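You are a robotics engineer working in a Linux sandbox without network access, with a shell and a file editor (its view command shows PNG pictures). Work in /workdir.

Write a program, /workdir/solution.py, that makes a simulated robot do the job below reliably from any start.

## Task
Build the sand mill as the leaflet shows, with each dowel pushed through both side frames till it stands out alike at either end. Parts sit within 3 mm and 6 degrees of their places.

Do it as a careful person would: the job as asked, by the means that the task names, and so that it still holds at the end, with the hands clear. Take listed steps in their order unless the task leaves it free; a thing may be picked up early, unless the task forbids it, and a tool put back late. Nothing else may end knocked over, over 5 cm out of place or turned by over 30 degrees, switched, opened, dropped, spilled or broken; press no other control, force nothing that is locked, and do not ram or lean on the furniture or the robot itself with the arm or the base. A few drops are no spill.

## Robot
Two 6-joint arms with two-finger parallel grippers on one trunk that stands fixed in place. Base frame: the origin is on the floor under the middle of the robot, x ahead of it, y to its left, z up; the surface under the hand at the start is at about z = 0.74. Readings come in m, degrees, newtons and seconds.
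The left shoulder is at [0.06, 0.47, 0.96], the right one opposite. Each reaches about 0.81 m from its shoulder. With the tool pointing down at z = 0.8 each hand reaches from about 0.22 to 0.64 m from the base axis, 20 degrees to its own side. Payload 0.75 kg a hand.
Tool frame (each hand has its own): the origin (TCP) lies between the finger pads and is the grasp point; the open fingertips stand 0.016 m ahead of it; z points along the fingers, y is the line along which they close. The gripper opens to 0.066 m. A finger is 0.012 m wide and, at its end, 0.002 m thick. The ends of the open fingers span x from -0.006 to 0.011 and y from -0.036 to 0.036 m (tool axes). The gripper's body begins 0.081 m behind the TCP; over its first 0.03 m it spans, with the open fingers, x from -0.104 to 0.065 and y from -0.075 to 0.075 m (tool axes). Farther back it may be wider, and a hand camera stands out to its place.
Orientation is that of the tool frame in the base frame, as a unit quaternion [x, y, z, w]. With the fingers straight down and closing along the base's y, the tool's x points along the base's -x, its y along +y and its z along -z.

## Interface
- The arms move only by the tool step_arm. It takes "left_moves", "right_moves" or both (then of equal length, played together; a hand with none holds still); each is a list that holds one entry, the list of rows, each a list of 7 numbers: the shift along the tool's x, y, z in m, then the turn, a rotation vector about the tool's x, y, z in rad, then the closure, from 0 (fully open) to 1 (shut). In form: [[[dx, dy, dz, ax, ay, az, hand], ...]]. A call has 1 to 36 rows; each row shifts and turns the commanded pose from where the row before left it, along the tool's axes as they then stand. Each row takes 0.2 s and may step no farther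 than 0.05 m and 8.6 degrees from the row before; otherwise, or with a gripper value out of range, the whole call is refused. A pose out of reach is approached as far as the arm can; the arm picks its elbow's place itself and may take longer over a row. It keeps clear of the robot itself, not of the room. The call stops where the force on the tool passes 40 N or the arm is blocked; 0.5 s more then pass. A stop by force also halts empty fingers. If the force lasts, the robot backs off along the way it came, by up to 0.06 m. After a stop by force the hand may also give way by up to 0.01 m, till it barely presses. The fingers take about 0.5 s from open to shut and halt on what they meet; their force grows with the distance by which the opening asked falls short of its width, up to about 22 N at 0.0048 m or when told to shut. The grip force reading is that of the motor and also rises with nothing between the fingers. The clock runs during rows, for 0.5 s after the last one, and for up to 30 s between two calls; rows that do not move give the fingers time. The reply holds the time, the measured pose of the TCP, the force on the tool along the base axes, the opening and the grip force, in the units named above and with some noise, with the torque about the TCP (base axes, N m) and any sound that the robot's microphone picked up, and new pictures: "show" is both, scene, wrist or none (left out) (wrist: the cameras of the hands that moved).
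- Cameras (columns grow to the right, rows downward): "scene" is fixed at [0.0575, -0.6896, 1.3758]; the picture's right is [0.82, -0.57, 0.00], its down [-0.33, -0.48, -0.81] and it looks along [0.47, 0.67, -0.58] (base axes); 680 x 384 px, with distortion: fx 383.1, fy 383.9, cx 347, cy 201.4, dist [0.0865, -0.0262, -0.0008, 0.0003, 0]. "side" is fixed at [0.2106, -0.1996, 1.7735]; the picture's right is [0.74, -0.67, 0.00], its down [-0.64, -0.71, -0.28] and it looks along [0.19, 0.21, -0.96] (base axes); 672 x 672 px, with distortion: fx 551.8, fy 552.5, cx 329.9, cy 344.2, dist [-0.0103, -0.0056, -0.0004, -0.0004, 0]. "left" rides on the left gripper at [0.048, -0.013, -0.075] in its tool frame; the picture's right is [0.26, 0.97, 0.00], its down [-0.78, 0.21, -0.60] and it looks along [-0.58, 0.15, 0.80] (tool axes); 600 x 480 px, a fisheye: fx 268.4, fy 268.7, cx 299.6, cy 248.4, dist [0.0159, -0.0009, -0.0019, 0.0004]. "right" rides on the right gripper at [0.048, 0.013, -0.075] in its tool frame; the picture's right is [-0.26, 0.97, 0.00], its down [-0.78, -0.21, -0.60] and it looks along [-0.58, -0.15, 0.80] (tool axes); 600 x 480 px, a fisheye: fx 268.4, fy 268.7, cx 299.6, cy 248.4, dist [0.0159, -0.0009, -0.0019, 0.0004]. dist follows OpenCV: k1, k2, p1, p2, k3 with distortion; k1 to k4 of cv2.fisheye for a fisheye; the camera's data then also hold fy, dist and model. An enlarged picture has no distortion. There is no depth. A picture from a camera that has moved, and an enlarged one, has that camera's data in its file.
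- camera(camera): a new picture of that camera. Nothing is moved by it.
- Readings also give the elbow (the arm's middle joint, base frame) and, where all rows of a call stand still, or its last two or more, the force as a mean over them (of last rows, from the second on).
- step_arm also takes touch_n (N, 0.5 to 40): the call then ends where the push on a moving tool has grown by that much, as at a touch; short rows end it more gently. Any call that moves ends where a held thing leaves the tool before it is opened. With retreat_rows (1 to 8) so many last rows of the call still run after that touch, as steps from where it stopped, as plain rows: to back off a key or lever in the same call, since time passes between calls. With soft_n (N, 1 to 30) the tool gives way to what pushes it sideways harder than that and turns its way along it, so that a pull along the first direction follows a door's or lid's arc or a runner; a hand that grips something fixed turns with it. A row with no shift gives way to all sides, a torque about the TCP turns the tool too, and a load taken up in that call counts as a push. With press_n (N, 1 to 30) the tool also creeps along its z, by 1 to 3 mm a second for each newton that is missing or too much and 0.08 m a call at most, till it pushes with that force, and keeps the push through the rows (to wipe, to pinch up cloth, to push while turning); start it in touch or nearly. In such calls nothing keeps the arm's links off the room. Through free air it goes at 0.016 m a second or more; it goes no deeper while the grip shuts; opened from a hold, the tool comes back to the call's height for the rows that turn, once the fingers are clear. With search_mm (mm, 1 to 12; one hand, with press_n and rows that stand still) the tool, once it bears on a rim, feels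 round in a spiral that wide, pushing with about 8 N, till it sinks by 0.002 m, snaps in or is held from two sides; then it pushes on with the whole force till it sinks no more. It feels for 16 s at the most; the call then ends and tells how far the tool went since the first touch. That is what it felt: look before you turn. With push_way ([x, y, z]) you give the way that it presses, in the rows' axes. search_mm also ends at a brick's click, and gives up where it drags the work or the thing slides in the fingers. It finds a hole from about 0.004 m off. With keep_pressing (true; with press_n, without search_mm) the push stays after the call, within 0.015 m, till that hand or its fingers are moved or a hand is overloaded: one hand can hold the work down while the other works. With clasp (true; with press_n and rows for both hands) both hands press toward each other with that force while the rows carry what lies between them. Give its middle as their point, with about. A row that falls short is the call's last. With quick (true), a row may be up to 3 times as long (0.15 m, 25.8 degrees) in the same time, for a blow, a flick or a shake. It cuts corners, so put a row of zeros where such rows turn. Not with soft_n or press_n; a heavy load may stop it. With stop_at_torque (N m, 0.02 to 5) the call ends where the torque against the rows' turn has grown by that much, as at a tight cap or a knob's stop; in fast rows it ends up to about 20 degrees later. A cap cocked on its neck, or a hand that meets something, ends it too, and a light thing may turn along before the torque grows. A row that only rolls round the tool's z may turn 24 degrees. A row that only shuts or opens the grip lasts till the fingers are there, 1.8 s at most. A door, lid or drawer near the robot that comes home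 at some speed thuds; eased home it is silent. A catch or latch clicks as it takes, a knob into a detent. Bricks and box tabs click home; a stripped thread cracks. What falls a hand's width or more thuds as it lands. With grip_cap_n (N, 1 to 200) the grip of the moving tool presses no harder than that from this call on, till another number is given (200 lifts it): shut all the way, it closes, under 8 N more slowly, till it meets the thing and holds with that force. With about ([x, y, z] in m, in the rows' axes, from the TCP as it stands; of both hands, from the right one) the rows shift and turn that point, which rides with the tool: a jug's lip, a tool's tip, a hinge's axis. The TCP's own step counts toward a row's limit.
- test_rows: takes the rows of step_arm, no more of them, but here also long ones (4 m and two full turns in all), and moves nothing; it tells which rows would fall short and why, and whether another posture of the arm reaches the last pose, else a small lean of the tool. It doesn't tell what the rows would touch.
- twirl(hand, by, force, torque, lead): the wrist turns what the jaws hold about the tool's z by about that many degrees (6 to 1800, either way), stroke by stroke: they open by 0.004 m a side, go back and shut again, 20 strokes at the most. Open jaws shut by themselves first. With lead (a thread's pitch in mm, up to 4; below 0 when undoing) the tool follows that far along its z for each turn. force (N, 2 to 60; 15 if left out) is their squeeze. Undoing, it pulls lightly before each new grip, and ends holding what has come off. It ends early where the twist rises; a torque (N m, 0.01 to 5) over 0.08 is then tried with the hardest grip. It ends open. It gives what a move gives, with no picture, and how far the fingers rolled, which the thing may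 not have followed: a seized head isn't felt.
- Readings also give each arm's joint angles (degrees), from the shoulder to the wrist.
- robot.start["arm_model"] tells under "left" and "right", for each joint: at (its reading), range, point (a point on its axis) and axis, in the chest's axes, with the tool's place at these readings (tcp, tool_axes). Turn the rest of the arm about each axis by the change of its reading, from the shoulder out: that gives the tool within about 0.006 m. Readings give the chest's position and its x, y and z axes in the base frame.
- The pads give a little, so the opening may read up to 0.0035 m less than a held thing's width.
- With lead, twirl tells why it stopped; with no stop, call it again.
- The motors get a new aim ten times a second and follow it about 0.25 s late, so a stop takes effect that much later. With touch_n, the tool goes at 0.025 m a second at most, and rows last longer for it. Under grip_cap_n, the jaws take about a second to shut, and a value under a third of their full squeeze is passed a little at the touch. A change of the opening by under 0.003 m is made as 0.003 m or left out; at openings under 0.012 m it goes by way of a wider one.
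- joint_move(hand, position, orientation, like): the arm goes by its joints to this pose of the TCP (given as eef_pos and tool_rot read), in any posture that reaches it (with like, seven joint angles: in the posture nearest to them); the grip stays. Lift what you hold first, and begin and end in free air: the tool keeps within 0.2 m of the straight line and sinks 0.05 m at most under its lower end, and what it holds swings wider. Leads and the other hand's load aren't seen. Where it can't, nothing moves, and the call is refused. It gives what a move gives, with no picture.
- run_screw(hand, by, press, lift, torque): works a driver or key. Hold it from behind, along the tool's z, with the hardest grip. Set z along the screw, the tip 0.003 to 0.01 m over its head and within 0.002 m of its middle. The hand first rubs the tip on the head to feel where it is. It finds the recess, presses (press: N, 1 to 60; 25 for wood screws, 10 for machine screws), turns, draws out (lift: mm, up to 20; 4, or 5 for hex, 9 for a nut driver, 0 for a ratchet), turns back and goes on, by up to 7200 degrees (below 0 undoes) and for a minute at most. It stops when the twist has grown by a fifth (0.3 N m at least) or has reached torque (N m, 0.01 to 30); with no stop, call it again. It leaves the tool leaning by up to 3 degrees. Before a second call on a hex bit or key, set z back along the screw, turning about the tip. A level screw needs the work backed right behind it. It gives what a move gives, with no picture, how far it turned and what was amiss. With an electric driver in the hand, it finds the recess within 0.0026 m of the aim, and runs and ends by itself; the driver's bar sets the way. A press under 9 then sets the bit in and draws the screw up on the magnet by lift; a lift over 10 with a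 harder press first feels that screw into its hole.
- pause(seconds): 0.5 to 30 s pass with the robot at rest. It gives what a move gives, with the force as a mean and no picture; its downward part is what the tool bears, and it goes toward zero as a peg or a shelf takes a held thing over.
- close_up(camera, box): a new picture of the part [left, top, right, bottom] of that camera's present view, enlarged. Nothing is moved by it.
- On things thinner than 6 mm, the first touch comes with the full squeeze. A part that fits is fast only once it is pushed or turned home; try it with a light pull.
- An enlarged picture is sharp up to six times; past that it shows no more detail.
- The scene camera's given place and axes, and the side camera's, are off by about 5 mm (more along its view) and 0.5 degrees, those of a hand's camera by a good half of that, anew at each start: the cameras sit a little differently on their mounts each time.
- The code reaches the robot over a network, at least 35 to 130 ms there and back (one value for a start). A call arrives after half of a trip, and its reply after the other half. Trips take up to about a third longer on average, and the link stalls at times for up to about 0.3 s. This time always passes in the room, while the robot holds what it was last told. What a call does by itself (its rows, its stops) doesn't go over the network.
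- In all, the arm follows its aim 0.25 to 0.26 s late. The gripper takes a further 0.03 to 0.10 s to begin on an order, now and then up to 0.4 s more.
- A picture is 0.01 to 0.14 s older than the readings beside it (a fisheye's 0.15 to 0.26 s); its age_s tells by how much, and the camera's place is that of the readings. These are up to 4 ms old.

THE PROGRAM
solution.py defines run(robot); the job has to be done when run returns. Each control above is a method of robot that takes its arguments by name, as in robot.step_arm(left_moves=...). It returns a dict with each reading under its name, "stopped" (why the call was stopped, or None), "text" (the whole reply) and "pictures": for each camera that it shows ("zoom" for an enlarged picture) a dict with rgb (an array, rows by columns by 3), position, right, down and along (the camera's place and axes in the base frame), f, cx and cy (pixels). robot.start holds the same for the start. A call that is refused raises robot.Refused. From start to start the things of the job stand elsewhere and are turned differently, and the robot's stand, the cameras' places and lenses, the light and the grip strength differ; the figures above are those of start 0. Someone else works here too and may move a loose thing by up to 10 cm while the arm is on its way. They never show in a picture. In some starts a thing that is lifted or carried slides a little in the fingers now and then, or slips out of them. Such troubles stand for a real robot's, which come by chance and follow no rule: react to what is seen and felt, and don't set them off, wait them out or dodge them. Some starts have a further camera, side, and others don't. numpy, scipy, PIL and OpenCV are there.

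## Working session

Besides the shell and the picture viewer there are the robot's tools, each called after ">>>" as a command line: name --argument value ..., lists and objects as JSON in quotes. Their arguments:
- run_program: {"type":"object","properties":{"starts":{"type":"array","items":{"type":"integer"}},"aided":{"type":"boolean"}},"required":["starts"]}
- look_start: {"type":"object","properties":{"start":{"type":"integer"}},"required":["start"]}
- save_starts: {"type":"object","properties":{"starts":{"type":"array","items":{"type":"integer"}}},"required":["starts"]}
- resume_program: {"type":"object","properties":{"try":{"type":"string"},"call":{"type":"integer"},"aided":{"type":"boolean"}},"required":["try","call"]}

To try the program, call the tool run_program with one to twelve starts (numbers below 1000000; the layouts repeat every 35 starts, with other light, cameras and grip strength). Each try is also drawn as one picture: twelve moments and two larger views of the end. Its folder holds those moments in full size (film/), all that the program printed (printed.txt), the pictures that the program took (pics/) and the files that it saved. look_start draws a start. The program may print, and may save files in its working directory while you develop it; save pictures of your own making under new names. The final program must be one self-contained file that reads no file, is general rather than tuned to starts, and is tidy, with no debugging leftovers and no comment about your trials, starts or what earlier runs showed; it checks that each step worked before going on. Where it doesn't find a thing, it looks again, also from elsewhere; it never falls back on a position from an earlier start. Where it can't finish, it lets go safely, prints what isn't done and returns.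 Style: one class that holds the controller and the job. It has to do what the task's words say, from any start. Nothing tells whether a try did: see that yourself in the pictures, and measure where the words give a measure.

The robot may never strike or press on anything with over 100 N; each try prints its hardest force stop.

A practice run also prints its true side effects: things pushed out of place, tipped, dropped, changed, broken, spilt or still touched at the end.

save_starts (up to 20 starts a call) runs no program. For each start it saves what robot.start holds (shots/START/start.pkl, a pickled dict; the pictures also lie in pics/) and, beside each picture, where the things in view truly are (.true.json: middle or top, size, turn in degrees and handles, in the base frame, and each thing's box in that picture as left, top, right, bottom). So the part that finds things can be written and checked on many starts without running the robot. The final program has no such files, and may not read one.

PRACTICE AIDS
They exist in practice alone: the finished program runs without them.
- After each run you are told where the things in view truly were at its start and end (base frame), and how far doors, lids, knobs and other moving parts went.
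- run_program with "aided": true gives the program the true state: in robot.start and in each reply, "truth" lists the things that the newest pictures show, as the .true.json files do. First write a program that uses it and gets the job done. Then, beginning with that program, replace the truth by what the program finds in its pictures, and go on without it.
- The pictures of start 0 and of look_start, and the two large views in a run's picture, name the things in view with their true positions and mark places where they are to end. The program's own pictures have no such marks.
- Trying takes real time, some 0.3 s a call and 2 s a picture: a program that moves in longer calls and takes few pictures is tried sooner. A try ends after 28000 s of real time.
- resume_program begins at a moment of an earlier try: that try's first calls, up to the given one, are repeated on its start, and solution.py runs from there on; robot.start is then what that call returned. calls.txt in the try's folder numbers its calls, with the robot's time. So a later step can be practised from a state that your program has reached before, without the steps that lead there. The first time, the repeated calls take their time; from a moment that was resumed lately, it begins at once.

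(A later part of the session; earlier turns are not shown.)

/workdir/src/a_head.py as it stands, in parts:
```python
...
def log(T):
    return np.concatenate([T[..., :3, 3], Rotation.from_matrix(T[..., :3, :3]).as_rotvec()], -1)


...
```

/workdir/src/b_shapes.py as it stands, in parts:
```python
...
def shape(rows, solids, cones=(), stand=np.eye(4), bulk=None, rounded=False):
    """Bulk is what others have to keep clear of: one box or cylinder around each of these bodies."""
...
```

>>> run_program --starts '[0,1,2,3,4,5,6,7,8,9,10,11]' --aided true

```text
start 0: the program ran to its end; ended at 54 s after 34 calls; force stops 0; side effects: none; picture: runs/015_start0/film.png
truly, at the start (base frame, m): mill base middle [0.388, 0.029, 0.749], turned 15.0 degrees; catch tray middle [0.372, 0.173, 0.753], turned -7.0 degrees; side frame middle [0.589, 0.322, 0.836], turned -87.0 degrees; side frame middle [0.535, 0.319, 0.836], turned -87.0 degrees; paddle wheel middle [0.666, -0.186, 0.768], turned 56.0 degrees; paddle wheel middle [0.37, -0.406, 0.768], turned 6.0 degrees; dowel middle [0.342, -0.143, 0.755], turned -88.0 degrees; dowel middle [0.343, -0.187, 0.755], turned -88.0 degrees; dowel middle [0.345, -0.231, 0.755], turned -88.0 degrees; dowel middle [0.346, -0.275, 0.755], turned -88.0 degrees; top deck middle [0.558, -0.233, 0.755], turned -95.0 degrees; sand hopper middle [0.441, 0.264, 0.762], turned -77.0 degrees; sand sieve middle [0.67, 0.255, 0.75], turned -85.0 degrees; frame rack middle [0.562, 0.32, 0.749], turned -87.0 degrees; dowel rest middle [0.344, -0.209, 0.748], turned -88.0 degrees; wheel cradle middle [0.455, -0.22, 0.745], turned -90.0 degrees
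truly, at the end (base frame, m): mill base middle [0.388, 0.029, 0.749], turned 15.0 degrees; catch tray middle [0.372, 0.173, 0.753], turned -7.0 degrees; side frame middle [0.589, 0.322, 0.836], turned -87.0 degrees; side frame middle [0.535, 0.319, 0.836], turned -87.0 degrees; paddle wheel middle [0.666, -0.186, 0.768], turned 56.0 degrees; paddle wheel middle [0.37, -0.406, 0.768], turned 6.0 degrees; dowel middle [0.342, -0.143, 0.755], turned -88.0 degrees; dowel middle [0.343, -0.187, 0.755], turned -88.0 degrees; dowel middle [0.345, -0.231, 0.755], turned -88.0 degrees; dowel middle [0.346, -0.275, 0.755], turned -88.0 degrees; top deck middle [0.558, -0.233, 0.755], turned -95.0 degrees; sand hopper middle [0.441, 0.264, 0.762], turned -77.0 degrees; sand sieve middle [0.67, 0.255, 0.75], turned -85.0 degrees; wheel cradle middle [0.455, -0.22, 0.745], turned -90.0 degrees; dowel rest middle [0.344, -0.209, 0.748], turned -88.0 degrees; deck rest middle [0.558, -0.233, 0.746], turned -95.0 degrees
[0.35 0.39 0.38 0.15 0.09 0.19] [ 0.07 -0.01  0.06 -0.06 -0.02  0.16] [-0.02  0.07  0.09 -0.02 -0.01  0.03]

start 1: the program ran to its end; ended at 54 s after 34 calls; force stops 0; side effects: none; picture: runs/015_start1/film.png
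truly, at the start (base frame, m): mill base middle [0.551, 0.055, 0.749], turned 22.0 degrees; catch tray middle [0.323, 0.088, 0.753], turned -179.0 degrees; side frame middle [0.58, 0.267, 0.836], turned -95.0 degrees; side frame middle [0.526, 0.272, 0.836], turned -95.0 degrees; paddle wheel middle [0.383, -0.029, 0.768], turned 46.0 degrees; paddle wheel middle [0.472, -0.129, 0.768], turned 159.0 degrees; dowel middle [0.336, -0.123, 0.755], turned -95.0 degrees; dowel middle [0.332, -0.167, 0.755], turned -95.0 degrees; dowel middle [0.328, -0.211, 0.755], turned -95.0 degrees; dowel middle [0.324, -0.254, 0.755], turned -95.0 degrees; top deck middle [0.605, -0.207, 0.755], turned -86.0 degrees; sand hopper middle [0.356, 0.23, 0.762], turned -140.0 degrees; sand sieve middle [0.38, 0.38, 0.75], turned 150.0 degrees; dowel rest middle [0.33, -0.188, 0.748], turned -95.0 degrees; wheel cradle middle [0.455, -0.27, 0.745], turned -90.0 degrees; deck rest middle [0.605, -0.207, 0.746], turned -86.0 degrees
truly, at the end (base frame, m): mill base middle [0.551, 0.055, 0.749], turned 22.0 degrees; catch tray middle [0.323, 0.088, 0.753], turned -179.0 degrees; side frame middle [0.58, 0.267, 0.836], turned -95.0 degrees; side frame middle [0.526, 0.272, 0.836], turned -95.0 degrees; paddle wheel middle [0.383, -0.029, 0.768], turned 46.0 degrees; paddle wheel middle [0.472, -0.129, 0.768], turned 159.0 degrees; dowel middle [0.336, -0.123, 0.755], turned -95.0 degrees; dowel middle [0.332, -0.167, 0.755], turned -95.0 degrees; dowel middle [0.328, -0.211, 0.755], turned -95.0 degrees; dowel middle [0.324, -0.254, 0.755], turned -95.0 degrees; top deck middle [0.605, -0.207, 0.755], turned -86.0 degrees; sand hopper middle [0.356, 0.23, 0.762], turned -140.0 degrees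; sand sieve middle [0.38, 0.38, 0.75], turned 150.0 degrees; wheel cradle middle [0.455, -0.27, 0.745], turned -90.0 degrees; dowel rest middle [0.33, -0.188, 0.748], turned -95.0 degrees; deck rest middle [0.605, -0.207, 0.746], turned -86.0 degrees
[0.41 0.54 0.62 0.09 0.2  0.22] [-0.01  0.04  0.05  0.02 -0.06 -0.09] [0.06 0.13 0.18 0.02 0.01 0.06]

start 2: the program crashed; ended at 2 s after 2 calls; force stops 0; side effects: none; picture: runs/015_start2/film.png
truly, at the start (base frame, m): mill base middle [0.367, 0.104, 0.749], turned -92.0 degrees; catch tray middle [0.302, 0.288, 0.753], turned 2.0 degrees; side frame middle [0.456, 0.487, 0.836], turned -60.0 degrees; side frame middle [0.409, 0.461, 0.836], turned -60.0 degrees; paddle wheel middle [0.368, -0.14, 0.772], turned 0.0 degrees; paddle wheel middle [0.49, 0.203, 0.768], turned 33.0 degrees; dowel middle [0.242, 0.008, 0.755], turned -93.0 degrees; dowel middle [0.24, -0.035, 0.755], turned -93.0 degrees; dowel middle [0.237, -0.079, 0.755], turned -93.0 degrees; dowel middle [0.234, -0.123, 0.755], turned -93.0 degrees; top deck middle [0.5, -0.154, 0.755], turned -113.0 degrees; sand hopper middle [0.248, 0.506, 0.762], turned -139.0 degrees; sand sieve middle [0.234, 0.107, 0.75], turned 37.0 degrees; wheel cradle middle [0.343, -0.115, 0.745], turned -95.0 degrees; dowel rest middle [0.238, -0.057, 0.748], turned -93.0 degrees; deck rest middle [0.5, -0.154, 0.746], turned -113.0 degrees
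truly, at the end (base frame, m): mill base middle [0.367, 0.104, 0.749], turned -92.0 degrees; catch tray middle [0.302, 0.288, 0.753], turned 2.0 degrees; side frame middle [0.456, 0.487, 0.836], turned -60.0 degrees; side frame middle [0.409, 0.461, 0.836], turned -60.0 degrees; paddle wheel middle [0.368, -0.14, 0.772], turned 0.0 degrees; paddle wheel middle [0.49, 0.203, 0.768], turned 33.0 degrees; dowel middle [0.242, 0.008, 0.755], turned -93.0 degrees; dowel middle [0.24, -0.035, 0.755], turned -93.0 degrees; dowel middle [0.237, -0.079, 0.755], turned -93.0 degrees; dowel middle [0.234, -0.123, 0.755], turned -93.0 degrees; top deck middle [0.5, -0.154, 0.755], turned -113.0 degrees; sand hopper middle [0.248, 0.506, 0.762], turned -139.0 degrees; sand sieve middle [0.234, 0.107, 0.75], turned 37.0 degrees; wheel cradle middle [0.343, -0.115, 0.745], turned -95.0 degrees; dowel rest middle [0.238, -0.057, 0.748], turned -93.0 degrees; deck rest middle [0.5, -0.154, 0.746], turned -113.0 degrees
Traceback (most recent call last):
  File "solution.py", line 879, in run
    T=m.place(h).copy();T[2,3]=max(T[2,3],1.06);m.line(h,T)
                                                ~~~~~~^^^^^
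  File "solution.py", line 854, in line
    raise Setback("a straight move leads out of reach")
<run_path>.Setback: a straight move leads out of reach

start 3: the program ran to its end; ended at 52 s after 34 calls; force stops 0; side effects: none; picture: runs/015_start3/film.png
truly, at the start (base frame, m): mill base middle [0.363, -0.075, 0.749], turned -1.0 degrees; catch tray middle [0.322, 0.147, 0.753], turned 10.0 degrees; side frame middle [0.616, 0.26, 0.836], turned -89.0 degrees; side frame middle [0.562, 0.259, 0.836], turned -89.0 degrees; paddle wheel middle [0.442, 0.037, 0.768], turned -67.0 degrees; paddle wheel middle [0.568, -0.096, 0.768], turned 69.0 degrees; dowel middle [0.269, -0.219, 0.755], turned -75.0 degrees; dowel middle [0.28, -0.261, 0.755], turned -75.0 degrees; dowel middle [0.292, -0.304, 0.755], turned -75.0 degrees; dowel middle [0.303, -0.346, 0.755], turned -75.0 degrees; top deck middle [0.524, -0.309, 0.755], turned -69.0 degrees; sand hopper middle [0.364, 0.425, 0.762], turned -180.0 degrees; sand sieve middle [0.441, 0.375, 0.75], turned -111.0 degrees; dowel rest middle [0.286, -0.282, 0.748], turned -75.0 degrees; wheel cradle middle [0.405, -0.27, 0.745], turned -90.0 degrees; frame rack middle [0.589, 0.26, 0.749], turned -89.0 degrees
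truly, at the end (base frame, m): mill base middle [0.363, -0.075, 0.749], turned -1.0 degrees; catch tray middle [0.322, 0.147, 0.753], turned 10.0 degrees; side frame middle [0.616, 0.26, 0.836], turned -89.0 degrees; side frame middle [0.562, 0.259, 0.836], turned -89.0 degrees; paddle wheel middle [0.442, 0.037, 0.768], turned -67.0 degrees; paddle wheel middle [0.568, -0.096, 0.768], turned 69.0 degrees; dowel middle [0.269, -0.219, 0.755], turned -75.0 degrees; dowel middle [0.28, -0.261, 0.755], turned -75.0 degrees; dowel middle [0.292, -0.304, 0.755], turned -75.0 degrees; dowel middle [0.303, -0.346, 0.755], turned -75.0 degrees; top deck middle [0.524, -0.309, 0.755], turned -69.0 degrees; sand hopper middle [0.364, 0.425, 0.762], turned -180.0 degrees; sand sieve middle [0.441, 0.375, 0.75], turned -111.0 degrees; wheel cradle middle [0.405, -0.27, 0.745], turned -90.0 degrees; dowel rest middle [0.286, -0.282, 0.748], turned -75.0 degrees; deck rest middle [0.524, -0.309, 0.746], turned -69.0 degrees
[0.82 0.71 0.46 0.1  0.13 0.22] [ 0.05 -0.05 -0.02  0.    0.12 -0.08] [ 0.02  0.   -0.05 -0.08  0.04  0.07]

start 4: the program ran to its end; ended at 51 s after 34 calls; force stops 0; side effects: none; picture: runs/015_start4/film.png
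truly, at the start (base frame, m): mill base middle [0.623, -0.089, 0.749], turned 55.0 degrees; catch tray middle [0.385, -0.025, 0.753], turned -162.0 degrees; side frame middle [0.503, 0.294, 0.836], turned -69.0 degrees; side frame middle [0.452, 0.275, 0.836], turned -69.0 degrees; paddle wheel middle [0.399, -0.153, 0.768], turned 85.0 degrees; paddle wheel middle [0.651, -0.254, 0.768], turned 141.0 degrees; dowel middle [0.359, -0.27, 0.755], turned -91.0 degrees; dowel middle [0.358, -0.314, 0.755], turned -91.0 degrees; dowel middle [0.357, -0.358, 0.755], turned -91.0 degrees; dowel middle [0.357, -0.402, 0.755], turned -91.0 degrees; top deck middle [0.549, -0.353, 0.755], turned -95.0 degrees; sand hopper middle [0.337, 0.209, 0.762], turned -143.0 degrees; sand sieve middle [0.399, 0.106, 0.75], turned -19.0 degrees; dowel rest middle [0.358, -0.336, 0.748], turned -91.0 degrees; wheel cradle middle [0.455, -0.32, 0.745], turned -90.0 degrees; deck rest middle [0.549, -0.353, 0.746], turned -95.0 degrees
truly, at the end (base frame, m): mill base middle [0.623, -0.089, 0.749], turned 55.0 degrees; catch tray middle [0.385, -0.025, 0.753], turned -162.0 degrees; side frame middle [0.503, 0.294, 0.836], turned -69.0 degrees; side frame middle [0.452, 0.275, 0.836], turned -69.0 degrees; paddle wheel middle [0.399, -0.153, 0.768], turned 85.0 degrees; paddle wheel middle [0.651, -0.254, 0.768], turned 141.0 degrees; dowel middle [0.359, -0.27, 0.755], turned -91.0 degrees; dowel middle [0.358, -0.314, 0.755], turned -91.0 degrees; dowel middle [0.357, -0.358, 0.755], turned -91.0 degrees; dowel middle [0.357, -0.402, 0.755], turned -91.0 degrees; top deck middle [0.549, -0.353, 0.755], turned -95.0 degrees; sand hopper middle [0.337, 0.209, 0.762], turned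 -143.0 degrees; sand sieve middle [0.399, 0.106, 0.75], turned -19.0 degrees; dowel rest middle [0.358, -0.336, 0.748], turned -91.0 degrees; wheel cradle middle [0.455, -0.32, 0.745], turned -90.0 degrees; deck rest middle [0.549, -0.353, 0.746], turned -95.0 degrees
[0.72 0.75 0.43 0.21 0.17 0.14] [-0.01 -0.14  0.19 -0.17 -0.13  0.07] [-0.02  0.04 -0.05 -0.02  0.12  0.12]

start 5: the program ran to its end; ended at 54 s after 34 calls; force stops 0; side effects: none; picture: runs/015_start5/film.png
truly, at the start (base frame, m): mill base middle [0.588, 0.122, 0.749], turned 4.0 degrees; catch tray middle [0.406, 0.313, 0.753], turned -19.0 degrees; side frame middle [0.663, 0.421, 0.836], turned -68.0 degrees; side frame middle [0.613, 0.401, 0.836], turned -68.0 degrees; paddle wheel middle [0.37, 0.077, 0.768], turned 71.0 degrees; paddle wheel middle [0.512, -0.158, 0.772], turned -88.0 degrees; dowel middle [0.369, -0.006, 0.755], turned -91.0 degrees; dowel middle [0.368, -0.05, 0.755], turned -91.0 degrees; dowel middle [0.367, -0.094, 0.755], turned -91.0 degrees; dowel middle [0.366, -0.138, 0.755], turned -91.0 degrees; top deck middle [0.624, -0.098, 0.755], turned -98.0 degrees; sand hopper middle [0.402, 0.506, 0.762], turned -157.0 degrees; sand sieve middle [0.411, 0.18, 0.75], turned 127.0 degrees; dowel rest middle [0.368, -0.071, 0.748], turned -91.0 degrees; frame rack middle [0.638, 0.411, 0.749], turned -68.0 degrees; wheel cradle middle [0.511, -0.11, 0.745], turned -88.0 degrees
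truly, at the end (base frame, m): mill base middle [0.588, 0.122, 0.749], turned 4.0 degrees; catch tray middle [0.406, 0.313, 0.753], turned -19.0 degrees; side frame middle [0.663, 0.421, 0.836], turned -68.0 degrees; side frame middle [0.613, 0.401, 0.836], turned -68.0 degrees; paddle wheel middle [0.37, 0.077, 0.768], turned 71.0 degrees; paddle wheel middle [0.512, -0.158, 0.772], turned -88.0 degrees; dowel middle [0.369, -0.006, 0.755], turned -91.0 degrees; dowel middle [0.368, -0.05, 0.755], turned -91.0 degrees; dowel middle [0.367, -0.094, 0.755], turned -91.0 degrees; dowel middle [0.366, -0.138, 0.755], turned -91.0 degrees; top deck middle [0.624, -0.098, 0.755], turned -98.0 degrees; sand hopper middle [0.402, 0.506, 0.762], turned -157.0 degrees; sand sieve middle [0.411, 0.18, 0.75], turned 127.0 degrees; wheel cradle middle [0.511, -0.11, 0.745], turned -88.0 degrees; dowel rest middle [0.368, -0.071, 0.748], turned -91.0 degrees; deck rest middle [0.624, -0.098, 0.746], turned -98.0 degrees
[0.47 0.71 0.37 0.13 0.17 0.25] [ 0.02  0.09 -0.31  0.1   0.28  0.03] [ 0.04  0.06  0.03  0.02 -0.1   0.04]

start 6: the program ran to its end; ended at 54 s after 34 calls; force stops 0; side effects: none; picture: runs/015_start6/film.png
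truly, at the start (base frame, m): mill base middle [0.5, 0.088, 0.749], turned 107.0 degrees; catch tray middle [0.313, 0.239, 0.753], turned -115.0 degrees; side frame middle [0.607, 0.371, 0.836], turned -78.0 degrees; side frame middle [0.554, 0.36, 0.836], turned -78.0 degrees; paddle wheel middle [0.317, -0.018, 0.768], turned -79.0 degrees; paddle wheel middle [0.426, -0.404, 0.768], turned -94.0 degrees; dowel middle [0.324, -0.142, 0.755], turned -76.0 degrees; dowel middle [0.334, -0.185, 0.755], turned -76.0 degrees; dowel middle [0.345, -0.228, 0.755], turned -76.0 degrees; dowel middle [0.355, -0.271, 0.755], turned -76.0 degrees; top deck middle [0.572, -0.269, 0.755], turned -99.0 degrees; sand hopper middle [0.432, 0.353, 0.762], turned 166.0 degrees; sand sieve middle [0.355, 0.108, 0.75], turned 77.0 degrees; dowel rest middle [0.339, -0.206, 0.748], turned -76.0 degrees; wheel cradle middle [0.455, -0.22, 0.745], turned -90.0 degrees; deck rest middle [0.572, -0.269, 0.746], turned -99.0 degrees
truly, at the end (base frame, m): mill base middle [0.5, 0.088, 0.749], turned 107.0 degrees; catch tray middle [0.313, 0.239, 0.753], turned -115.0 degrees; side frame middle [0.607, 0.371, 0.836], turned -78.0 degrees; side frame middle [0.554, 0.36, 0.836], turned -78.0 degrees; paddle wheel middle [0.317, -0.018, 0.768], turned -79.0 degrees; paddle wheel middle [0.426, -0.404, 0.768], turned -94.0 degrees; dowel middle [0.324, -0.142, 0.755], turned -76.0 degrees; dowel middle [0.334, -0.185, 0.755], turned -76.0 degrees; dowel middle [0.345, -0.228, 0.755], turned -76.0 degrees; dowel middle [0.355, -0.271, 0.755], turned -76.0 degrees; top deck middle [0.572, -0.269, 0.755], turned -99.0 degrees; sand hopper middle [0.432, 0.353, 0.762], turned 166.0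 degrees; sand sieve middle [0.355, 0.108, 0.75], turned 77.0 degrees; wheel cradle middle [0.455, -0.22, 0.745], turned -90.0 degrees; dowel rest middle [0.339, -0.206, 0.748], turned -76.0 degrees; deck rest middle [0.572, -0.269, 0.746], turned -99.0 degrees
[0.75 0.82 0.54 0.12 0.21 0.24] [-0.01 -0.15  0.31 -0.05 -0.28 -0.06] [ 0.11 -0.02 -0.01 -0.07  0.05 -0.01]

start 7: the program ran to its end; ended at 54 s after 34 calls; force stops 0; side effects: none; picture: runs/015_start7/film.png
truly, at the start (base frame, m): mill base middle [0.391, 0.02, 0.749], turned -89.0 degrees; catch tray middle [0.264, 0.18, 0.753], turned -102.0 degrees; side frame middle [0.503, 0.336, 0.836], turned -84.0 degrees; side frame middle [0.449, 0.33, 0.836], turned -84.0 degrees; paddle wheel middle [0.609, 0.155, 0.768], turned -78.0 degrees; paddle wheel middle [0.447, -0.332, 0.769], turned 107.0 degrees; dowel middle [0.266, -0.122, 0.755], turned -89.0 degrees; dowel middle [0.267, -0.166, 0.755], turned -89.0 degrees; dowel middle [0.268, -0.21, 0.755], turned -89.0 degrees; dowel middle [0.269, -0.254, 0.755], turned -89.0 degrees; top deck middle [0.551, -0.169, 0.755], turned -115.0 degrees; sand hopper middle [0.375, 0.174, 0.762], turned -77.0 degrees; sand sieve middle [0.625, 0.352, 0.75], turned -73.0 degrees; frame rack middle [0.476, 0.333, 0.749], turned -84.0 degrees; dowel rest middle [0.267, -0.188, 0.748], turned -89.0 degrees; wheel cradle middle [0.395, -0.206, 0.745], turned -83.0 degrees
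truly, at the end (base frame, m): mill base middle [0.391, 0.02, 0.749], turned -89.0 degrees; catch tray middle [0.264, 0.18, 0.753], turned -102.0 degrees; side frame middle [0.503, 0.336, 0.836], turned -84.0 degrees; side frame middle [0.449, 0.33, 0.836], turned -84.0 degrees; paddle wheel middle [0.609, 0.155, 0.768], turned -78.0 degrees; paddle wheel middle [0.447, -0.332, 0.769], turned 107.0 degrees; dowel middle [0.266, -0.122, 0.755], turned -89.0 degrees; dowel middle [0.267, -0.166, 0.755], turned -89.0 degrees; dowel middle [0.268, -0.21, 0.755], turned -89.0 degrees; dowel middle [0.269, -0.254, 0.755], turned -89.0 degrees; top deck middle [0.551, -0.169, 0.755], turned -115.0 degrees; sand hopper middle [0.375, 0.174, 0.762], turned -77.0 degrees; sand sieve middle [0.625, 0.352, 0.75], turned -73.0 degrees; wheel cradle middle [0.395, -0.206, 0.745], turned -83.0 degrees; dowel rest middle [0.267, -0.188, 0.748], turned -89.0 degrees; deck rest middle [0.551, -0.169, 0.746], turned -115.0 degrees
[0.81 0.56 0.31 0.14 0.2  0.11] [-0.05  0.01  0.13  0.09 -0.08 -0.11] [ 0.03 -0.02 -0.04 -0.02  0.01  0.02]

start 8: the program ran to its end; ended at 52 s after 34 calls; force stops 0; side effects: none; picture: runs/015_start8/film.png
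truly, at the start (base frame, m): mill base middle [0.416, 0.056, 0.749], turned 137.0 degrees; catch tray middle [0.62, 0.07, 0.753], turned -5.0 degrees; side frame middle [0.567, 0.285, 0.836], turned -90.0 degrees; side frame middle [0.513, 0.285, 0.836], turned -90.0 degrees; paddle wheel middle [0.528, -0.335, 0.768], turned -73.0 degrees; paddle wheel middle [0.521, -0.138, 0.768], turned -39.0 degrees; dowel middle [0.339, -0.229, 0.755], turned -82.0 degrees; dowel middle [0.345, -0.273, 0.755], turned -82.0 degrees; dowel middle [0.352, -0.316, 0.755], turned -82.0 degrees; dowel middle [0.358, -0.36, 0.755], turned -82.0 degrees; top deck middle [0.616, -0.286, 0.755], turned -91.0 degrees; sand hopper middle [0.748, 0.259, 0.762], turned -22.0 degrees; sand sieve middle [0.434, 0.235, 0.75], turned -18.0 degrees; wheel cradle middle [0.455, -0.27, 0.745], turned -90.0 degrees; dowel rest middle [0.348, -0.294, 0.748], turned -82.0 degrees; deck rest middle [0.616, -0.286, 0.746], turned -91.0 degrees
truly, at the end (base frame, m): mill base middle [0.416, 0.056, 0.749], turned 137.0 degrees; catch tray middle [0.62, 0.07, 0.753], turned -5.0 degrees; side frame middle [0.567, 0.285, 0.836], turned -90.0 degrees; side frame middle [0.513, 0.285, 0.836], turned -90.0 degrees; paddle wheel middle [0.528, -0.335, 0.768], turned -73.0 degrees; paddle wheel middle [0.521, -0.138, 0.768], turned -39.0 degrees; dowel middle [0.339, -0.229, 0.755], turned -82.0 degrees; dowel middle [0.345, -0.273, 0.755], turned -82.0 degrees; dowel middle [0.352, -0.316, 0.755], turned -82.0 degrees; dowel middle [0.358, -0.36, 0.755], turned -82.0 degrees; top deck middle [0.616, -0.286, 0.755], turned -91.0 degrees; sand hopper middle [0.748, 0.259, 0.762], turned -22.0 degrees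; sand sieve middle [0.434, 0.235, 0.75], turned -18.0 degrees; dowel rest middle [0.348, -0.294, 0.748], turned -82.0 degrees; wheel cradle middle [0.455, -0.27, 0.745], turned -90.0 degrees; deck rest middle [0.616, -0.286, 0.746], turned -91.0 degrees
[1.11 0.78 0.42 0.16 0.17 0.23] [ 0.02 -0.05  0.1   0.08 -0.06  0.05] [ 0.    0.02 -0.07  0.06  0.05  0.08]

start 9: the program ran to its end; ended at 51 s after 34 calls; force stops 0; side effects: none; picture: runs/015_start9/film.png
truly, at the start (base frame, m): mill base middle [0.587, -0.033, 0.749], turned -18.0 degrees; catch tray middle [0.401, -0.103, 0.753], turned 122.0 degrees; side frame middle [0.457, 0.19, 0.836], turned -91.0 degrees; side frame middle [0.403, 0.19, 0.836], turned -91.0 degrees; paddle wheel middle [0.469, -0.445, 0.768], turned -15.0 degrees; paddle wheel middle [0.324, -0.431, 0.768], turned 119.0 degrees; dowel middle [0.337, -0.208, 0.755], turned -93.0 degrees; dowel middle [0.335, -0.251, 0.755], turned -93.0 degrees; dowel middle [0.333, -0.295, 0.755], turned -93.0 degrees; dowel middle [0.33, -0.339, 0.755], turned -93.0 degrees; top deck middle [0.656, -0.248, 0.755], turned -97.0 degrees; sand hopper middle [0.305, 0.315, 0.762], turned -162.0 degrees; sand sieve middle [0.671, 0.275, 0.75], turned -91.0 degrees; frame rack middle [0.43, 0.19, 0.749], turned -91.0 degrees; dowel rest middle [0.334, -0.273, 0.748], turned -93.0 degrees; wheel cradle middle [0.455, -0.32, 0.745], turned -90.0 degrees
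truly, at the end (base frame, m): mill base middle [0.587, -0.033, 0.749], turned -18.0 degrees; catch tray middle [0.401, -0.103, 0.753], turned 122.0 degrees; side frame middle [0.457, 0.19, 0.836], turned -91.0 degrees; side frame middle [0.403, 0.19, 0.836], turned -91.0 degrees; paddle wheel middle [0.469, -0.445, 0.768], turned -15.0 degrees; paddle wheel middle [0.324, -0.431, 0.768], turned 119.0 degrees; dowel middle [0.337, -0.208, 0.755], turned -93.0 degrees; dowel middle [0.335, -0.251, 0.755], turned -93.0 degrees; dowel middle [0.333, -0.295, 0.755], turned -93.0 degrees; dowel middle [0.33, -0.339, 0.755], turned -93.0 degrees; top deck middle [0.656, -0.248, 0.755], turned -97.0 degrees; sand hopper middle [0.305, 0.315, 0.762], turned -162.0 degrees; sand sieve middle [0.671, 0.275, 0.75], turned -91.0 degrees; wheel cradle middle [0.455, -0.32, 0.745], turned -90.0 degrees; dowel rest middle [0.334, -0.273, 0.748], turned -93.0 degrees; deck rest middle [0.656, -0.248, 0.746], turned -97.0 degrees
[0.58 0.41 0.27 0.16 0.16 0.11] [-0.08 -0.04  0.13  0.04 -0.14 -0.03] [-0.02 -0.01  0.02 -0.1   0.01 -0.  ]

start 10: the program ran to its end; ended at 52 s after 34 calls; force stops 0; side effects: none; picture: runs/015_start10/film.png
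truly, at the start (base frame, m): mill base middle [0.548, -0.166, 0.749], turned 169.0 degrees; catch tray middle [0.363, 0.082, 0.753], turned 18.0 degrees; side frame middle [0.534, 0.06, 0.836], turned -91.0 degrees; side frame middle [0.48, 0.061, 0.836], turned -91.0 degrees; paddle wheel middle [0.595, -0.301, 0.768], turned -143.0 degrees; paddle wheel middle [0.338, -0.15, 0.768], turned -41.0 degrees; dowel middle [0.281, -0.339, 0.755], turned -90.0 degrees; dowel middle [0.281, -0.383, 0.755], turned -90.0 degrees; dowel middle [0.281, -0.427, 0.755], turned -90.0 degrees; dowel middle [0.28, -0.471, 0.755], turned -90.0 degrees; top deck middle [0.498, -0.405, 0.755], turned -89.0 degrees; sand hopper middle [0.297, 0.209, 0.762], turned 142.0 degrees; sand sieve middle [0.391, 0.244, 0.75], turned 114.0 degrees; wheel cradle middle [0.405, -0.37, 0.745], turned -90.0 degrees; dowel rest middle [0.281, -0.405, 0.748], turned -90.0 degrees; deck rest middle [0.498, -0.405, 0.746], turned -89.0 degrees
truly, at the end (base frame, m): mill base middle [0.548, -0.166, 0.749], turned 169.0 degrees; catch tray middle [0.363, 0.082, 0.753], turned 18.0 degrees; side frame middle [0.534, 0.06, 0.836], turned -91.0 degrees; side frame middle [0.48, 0.061, 0.836], turned -91.0 degrees; paddle wheel middle [0.595, -0.301, 0.768], turned -143.0 degrees; paddle wheel middle [0.338, -0.15, 0.768], turned -41.0 degrees; dowel middle [0.281, -0.339, 0.755], turned -90.0 degrees; dowel middle [0.281, -0.383, 0.755], turned -90.0 degrees; dowel middle [0.281, -0.427, 0.755], turned -90.0 degrees; dowel middle [0.28, -0.471, 0.755], turned -90.0 degrees; top deck middle [0.498, -0.405, 0.755], turned -89.0 degrees; sand hopper middle [0.297, 0.209, 0.762], turned 142.0 degrees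; sand sieve middle [0.391, 0.244, 0.75], turned 114.0 degrees; wheel cradle middle [0.405, -0.37, 0.745], turned -90.0 degrees; deck rest middle [0.498, -0.405, 0.746], turned -89.0 degrees; dowel rest middle [0.281, -0.405, 0.748], turned -90.0 degrees
[0.88 0.7  0.62 0.18 0.16 0.2 ] [-0.07  0.16 -0.1   0.23  0.06 -0.18] [-0.04  0.01  0.02  0.06 -0.02  0.16]

start 11: the program ran to its end; ended at 52 s after 34 calls; force stops 0; side effects: none; picture: runs/015_start11/film.png
truly, at the start (base frame, m): mill base middle [0.464, 0.197, 0.749], turned -162.0 degrees; catch tray middle [0.326, 0.551, 0.753], turned -98.0 degrees; side frame middle [0.484, 0.403, 0.836], turned -88.0 degrees; side frame middle [0.43, 0.4, 0.836], turned -88.0 degrees; paddle wheel middle [0.421, 0.054, 0.768], turned 13.0 degrees; paddle wheel middle [0.358, -0.385, 0.768], turned -30.0 degrees; dowel middle [0.273, -0.116, 0.755], turned -84.0 degrees; dowel middle [0.278, -0.16, 0.755], turned -84.0 degrees; dowel middle [0.283, -0.203, 0.755], turned -84.0 degrees; dowel middle [0.288, -0.247, 0.755], turned -84.0 degrees; top deck middle [0.507, -0.172, 0.755], turned -87.0 degrees; sand hopper middle [0.264, 0.168, 0.762], turned 54.0 degrees; sand sieve middle [0.388, -0.021, 0.75], turned 0.0 degrees; dowel rest middle [0.28, -0.181, 0.748], turned -84.0 degrees; frame rack middle [0.457, 0.402, 0.749], turned -88.0 degrees; wheel cradle middle [0.405, -0.17, 0.745], turned -90.0 degrees
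truly, at the end (base frame, m): mill base middle [0.464, 0.197, 0.749], turned -162.0 degrees; catch tray middle [0.326, 0.551, 0.753], turned -98.0 degrees; side frame middle [0.484, 0.403, 0.836], turned -88.0 degrees; side frame middle [0.43, 0.4, 0.836], turned -88.0 degrees; paddle wheel middle [0.421, 0.054, 0.768], turned 13.0 degrees; paddle wheel middle [0.358, -0.385, 0.768], turned -30.0 degrees; dowel middle [0.273, -0.116, 0.755], turned -84.0 degrees; dowel middle [0.278, -0.16, 0.755], turned -84.0 degrees; dowel middle [0.283, -0.203, 0.755], turned -84.0 degrees; dowel middle [0.288, -0.247, 0.755], turned -84.0 degrees; top deck middle [0.507, -0.172, 0.755], turned -87.0 degrees; sand hopper middle [0.264, 0.168, 0.762], turned 54.0 degrees; sand sieve middle [0.388, -0.021, 0.75], turned 0.0 degrees; wheel cradle middle [0.405, -0.17, 0.745], turned -90.0 degrees; deck rest middle [0.507, -0.172, 0.746], turned -87.0 degrees; dowel rest middle [0.28, -0.181, 0.748], turned -84.0 degrees
[0.61 0.57 0.36 0.17 0.15 0.17] [-0.24 -0.07  0.06  0.23 -0.04 -0.23] [ 0.03  0.03  0.02 -0.01  0.09  0.07]
```

```bash
cd /workdir && cat dev/mont.py tools_layout.py && python3 dev/mont.py runs/015_start0 0,1,2,3,4,5,6,7 4 2>&1 | tail -2; ls runs/015_start0/pics | head -30; python3 - <<'E'
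import pickle
L=pickle.load(open('/workdir/runs/015_start0/log.pkl','rb'))
print(L['truth'][0]);print(L['truth'][4]);print(L['pics'][0].keys())
E
```

```text
import sys,cv2,numpy as np,glob
def mont(ims,cols,out,cell=None,gamma=1):
    ims=[cv2.imread(i) if isinstance(i,str) else i for i in ims]
    if cell: ims=[cv2.resize(i,None,fx=cell/max(i.shape[:2]),fy=cell/max(i.shape[:2]),interpolation=cv2.INTER_AREA if cell<max(i.shape[:2]) else cv2.INTER_CUBIC) for i in ims]
    h=max(i.shape[0] for i in ims);w=max(i.shape[1] for i in ims)
    W=np.zeros((h*-(-len(ims)//cols),w*cols,3),np.uint8)
    for k,i in enumerate(ims): W[k//cols*h:k//cols*h+i.shape[0],k%cols*w:k%cols*w+i.shape[1]]=i
    if gamma!=1: W=(255*(W/255.)**gamma).astype(np.uint8)
    cv2.imwrite(out,W)
if __name__=='__main__':
    run=glob.glob(f'/workdir/runs/{int(sys.argv[1]):03d}_*')[0]
    al=[f for f in sorted(glob.glob(f'{run}/pics/*.png')) if '/000_' not in f];fs=[al[int(n)] for n in sys.argv[2].split(',')]
    mont(fs,int(sys.argv[3]),'/workdir/tmp/a.png',int(sys.argv[4]) if len(sys.argv)>4 else None,float(sys.argv[5]) if len(sys.argv)>5 else 1)
import json,glob,pickle,numpy as np,cv2
def things(s):
    th={}
    for f in glob.glob(f'shots/{s}/pics/*.true.json'):
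        for t in json.load(open(f))['things']:
            th.setdefault((t['name'],tuple(t['centre'])),t)
    return list(th.values())
if __name__=='__main__':
    col={'mill base':(130,130,0),'catch tray':(120,120,120),'side frame':(0,80,160),'paddle wheel':(0,0,255),'dowel':(0,140,220),'top deck':(255,0,0),'sand hopper':(0,120,255),'sand sieve':(0,160,0)}
    W=np.full((5*250,7*270,3),255,np.uint8)
    names=set()
    for s in range(35):
        ox,oy=(s%7)*270,(s//7)*250
        def P(x,y): return (int(ox+135-y*230),int(oy+235-x*260))
        cv2.rectangle(W,(ox,oy),(ox+269,oy+249),(0,0,0),1)
        cv2.putText(W,str(s),(ox+5,oy+15),0,0.5,(0,0,0))
        for y in(.47,-.47): cv2.circle(W,P(.06,y),4,(0,0,0),-1)
        for t in things(s):
            names.add((t['name'],tuple(t['size'])))
            a=np.radians(t['yaw']);R=np.array([[np.cos(a),-np.sin(a)],[np.sin(a),np.cos(a)]])
            pts=[np.array(t['centre'][:2])+R@np.array([i*t['size'][0]/2,j*t['size'][1]/2]) for i,j in((1,1),(1,-1),(-1,-1),(-1,1))]
            cv2.polylines(W,[np.array([P(*p) for p in pts])],True,col.get(t['name'],(170,170,200)),2 if t['name']=='mill base' else 1,cv2.LINE_AA)
    cv2.imwrite('tmp/layouts.png',W)
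    print(names)
    for s in range(35):
        print(s,[(t['centre'],t['yaw']) for t in things(s) if t['name']=='mill base'],[(t['centre'],t['yaw'],t['tilt']) for t in things(s) if t['name']=='paddle wheel'],[(t['centre'],t['yaw']) for t in things(s) if t['name']=='side frame'])
                                   ~~~^^^^^^^^^^^^^
ValueError: invalid literal for int() with base 10: 'runs/015_start0'
000_left.json
000_left.png
000_right.json
000_right.png
000_scene.json
000_scene.png
000_side.json
000_side.png
008_left.json
008_left.png
010_left.json
010_left.png
013_left.json
013_left.png
015_left.json
015_left.png
019_right.json
019_right.png
022_right.json
022_right.png
024_right.json
024_right.png
027_right.json
027_right.png
{'name': 'mill base', 'centre': [0.388, 0.029, 0.749], 'size': [0.204, 0.112, 0.018], 'yaw': 15.0, 'tilt': 0, 'foot_top_z': [0.74, 0.758]}
{'name': 'paddle wheel', 'centre': [0.666, -0.186, 0.768], 'size': [0.056, 0.04, 0.056], 'yaw': 56.0, 'tilt': 0, 'foot_top_z': [0.74, 0.796]}
dict_keys(['position', 'right', 'down', 'along', 'f', 'cx', 'cy', 'fy', 'dist', 'model', 'age_s', 'rgb', 'hand', 'q', 'opening'])
```

View /workdir/tmp/a.png

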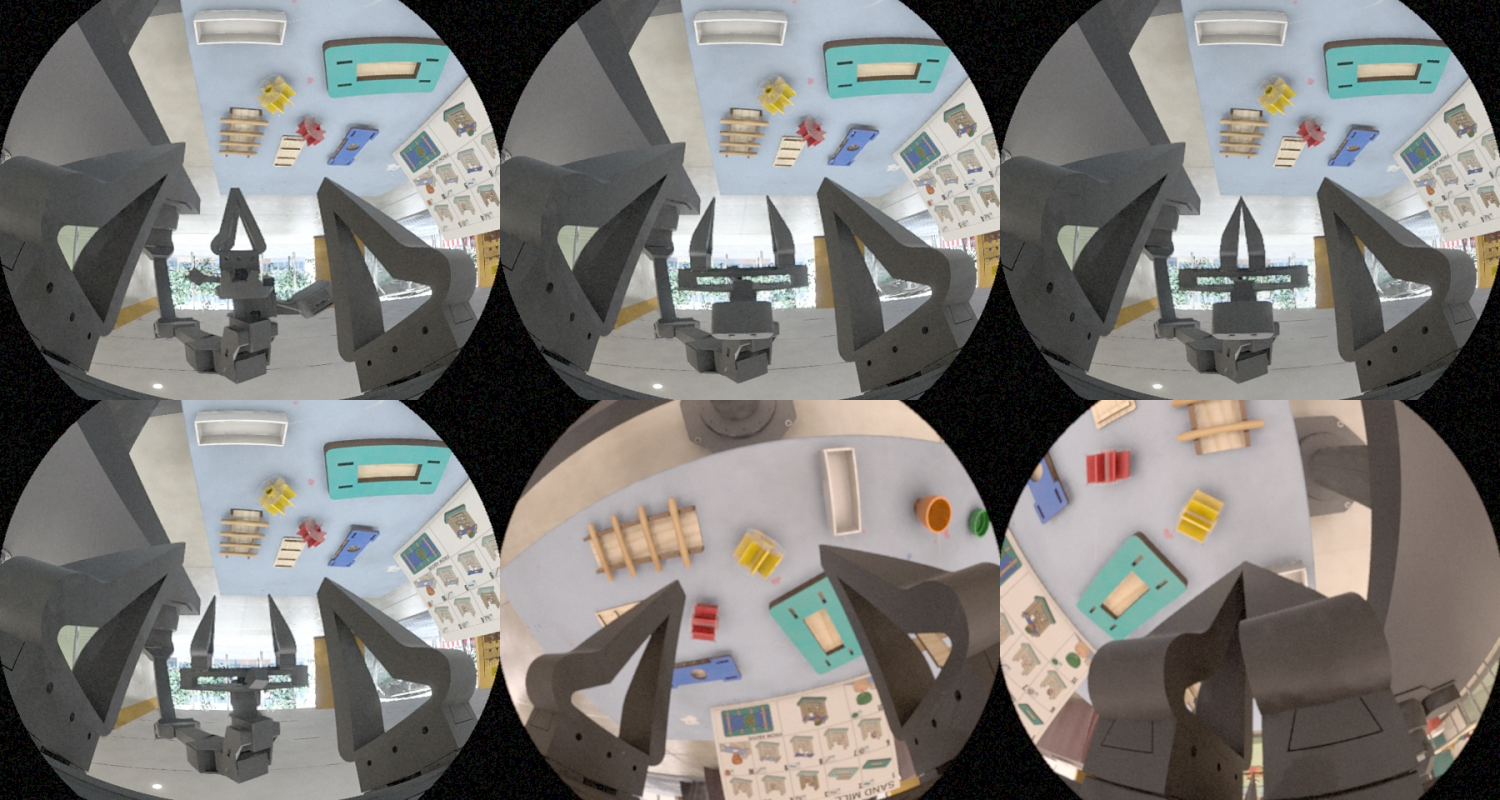

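```bash
cd /workdir && cat > dev/mont.py <<'E'
import sys,cv2,numpy as np,glob
def mont(ims,cols,out,cell=None,gamma=1):
    ims=[cv2.imread(i) if isinstance(i,str) else i for i in ims]
    if cell: ims=[cv2.resize(i,None,fx=cell/max(i.shape[:2]),fy=cell/max(i.shape[:2]),interpolation=cv2.INTER_AREA if cell<max(i.shape[:2]) else cv2.INTER_CUBIC) for i in ims]
    h=max(i.shape[0] for i in ims);w=max(i.shape[1] for i in ims)
    W=np.zeros((h*-(-len(ims)//cols),w*cols,3),np.uint8)
    for k,i in enumerate(ims): W[k//cols*h:k//cols*h+i.shape[0],k%cols*w:k%cols*w+i.shape[1]]=i
    if gamma!=1: W=(255*(W/255.)**gamma).astype(np.uint8)
    cv2.imwrite(out,W)
def rundir(a):
    n,*s=a.split(':');return glob.glob(f'/workdir/runs/{int(n):03d}_start{s[0] if s else "*"}')[0]
if __name__=='__main__':
    run=rundir(sys.argv[1])
    al=[f for f in sorted(glob.glob(f'{run}/pics/*.png')) if '/000_' not in f];fs=[al[int(n)] for n in sys.argv[2].split(',')]
    mont(fs,int(sys.argv[3]),'/workdir/tmp/a.png',int(sys.argv[4]) if len(sys.argv)>4 else None,float(sys.argv[5]) if len(sys.argv)>5 else 1)
E
python3 dev/mont.py 15:0 0,1,2,3,4,5,6,7 4 480
```

```text
(no output)
```

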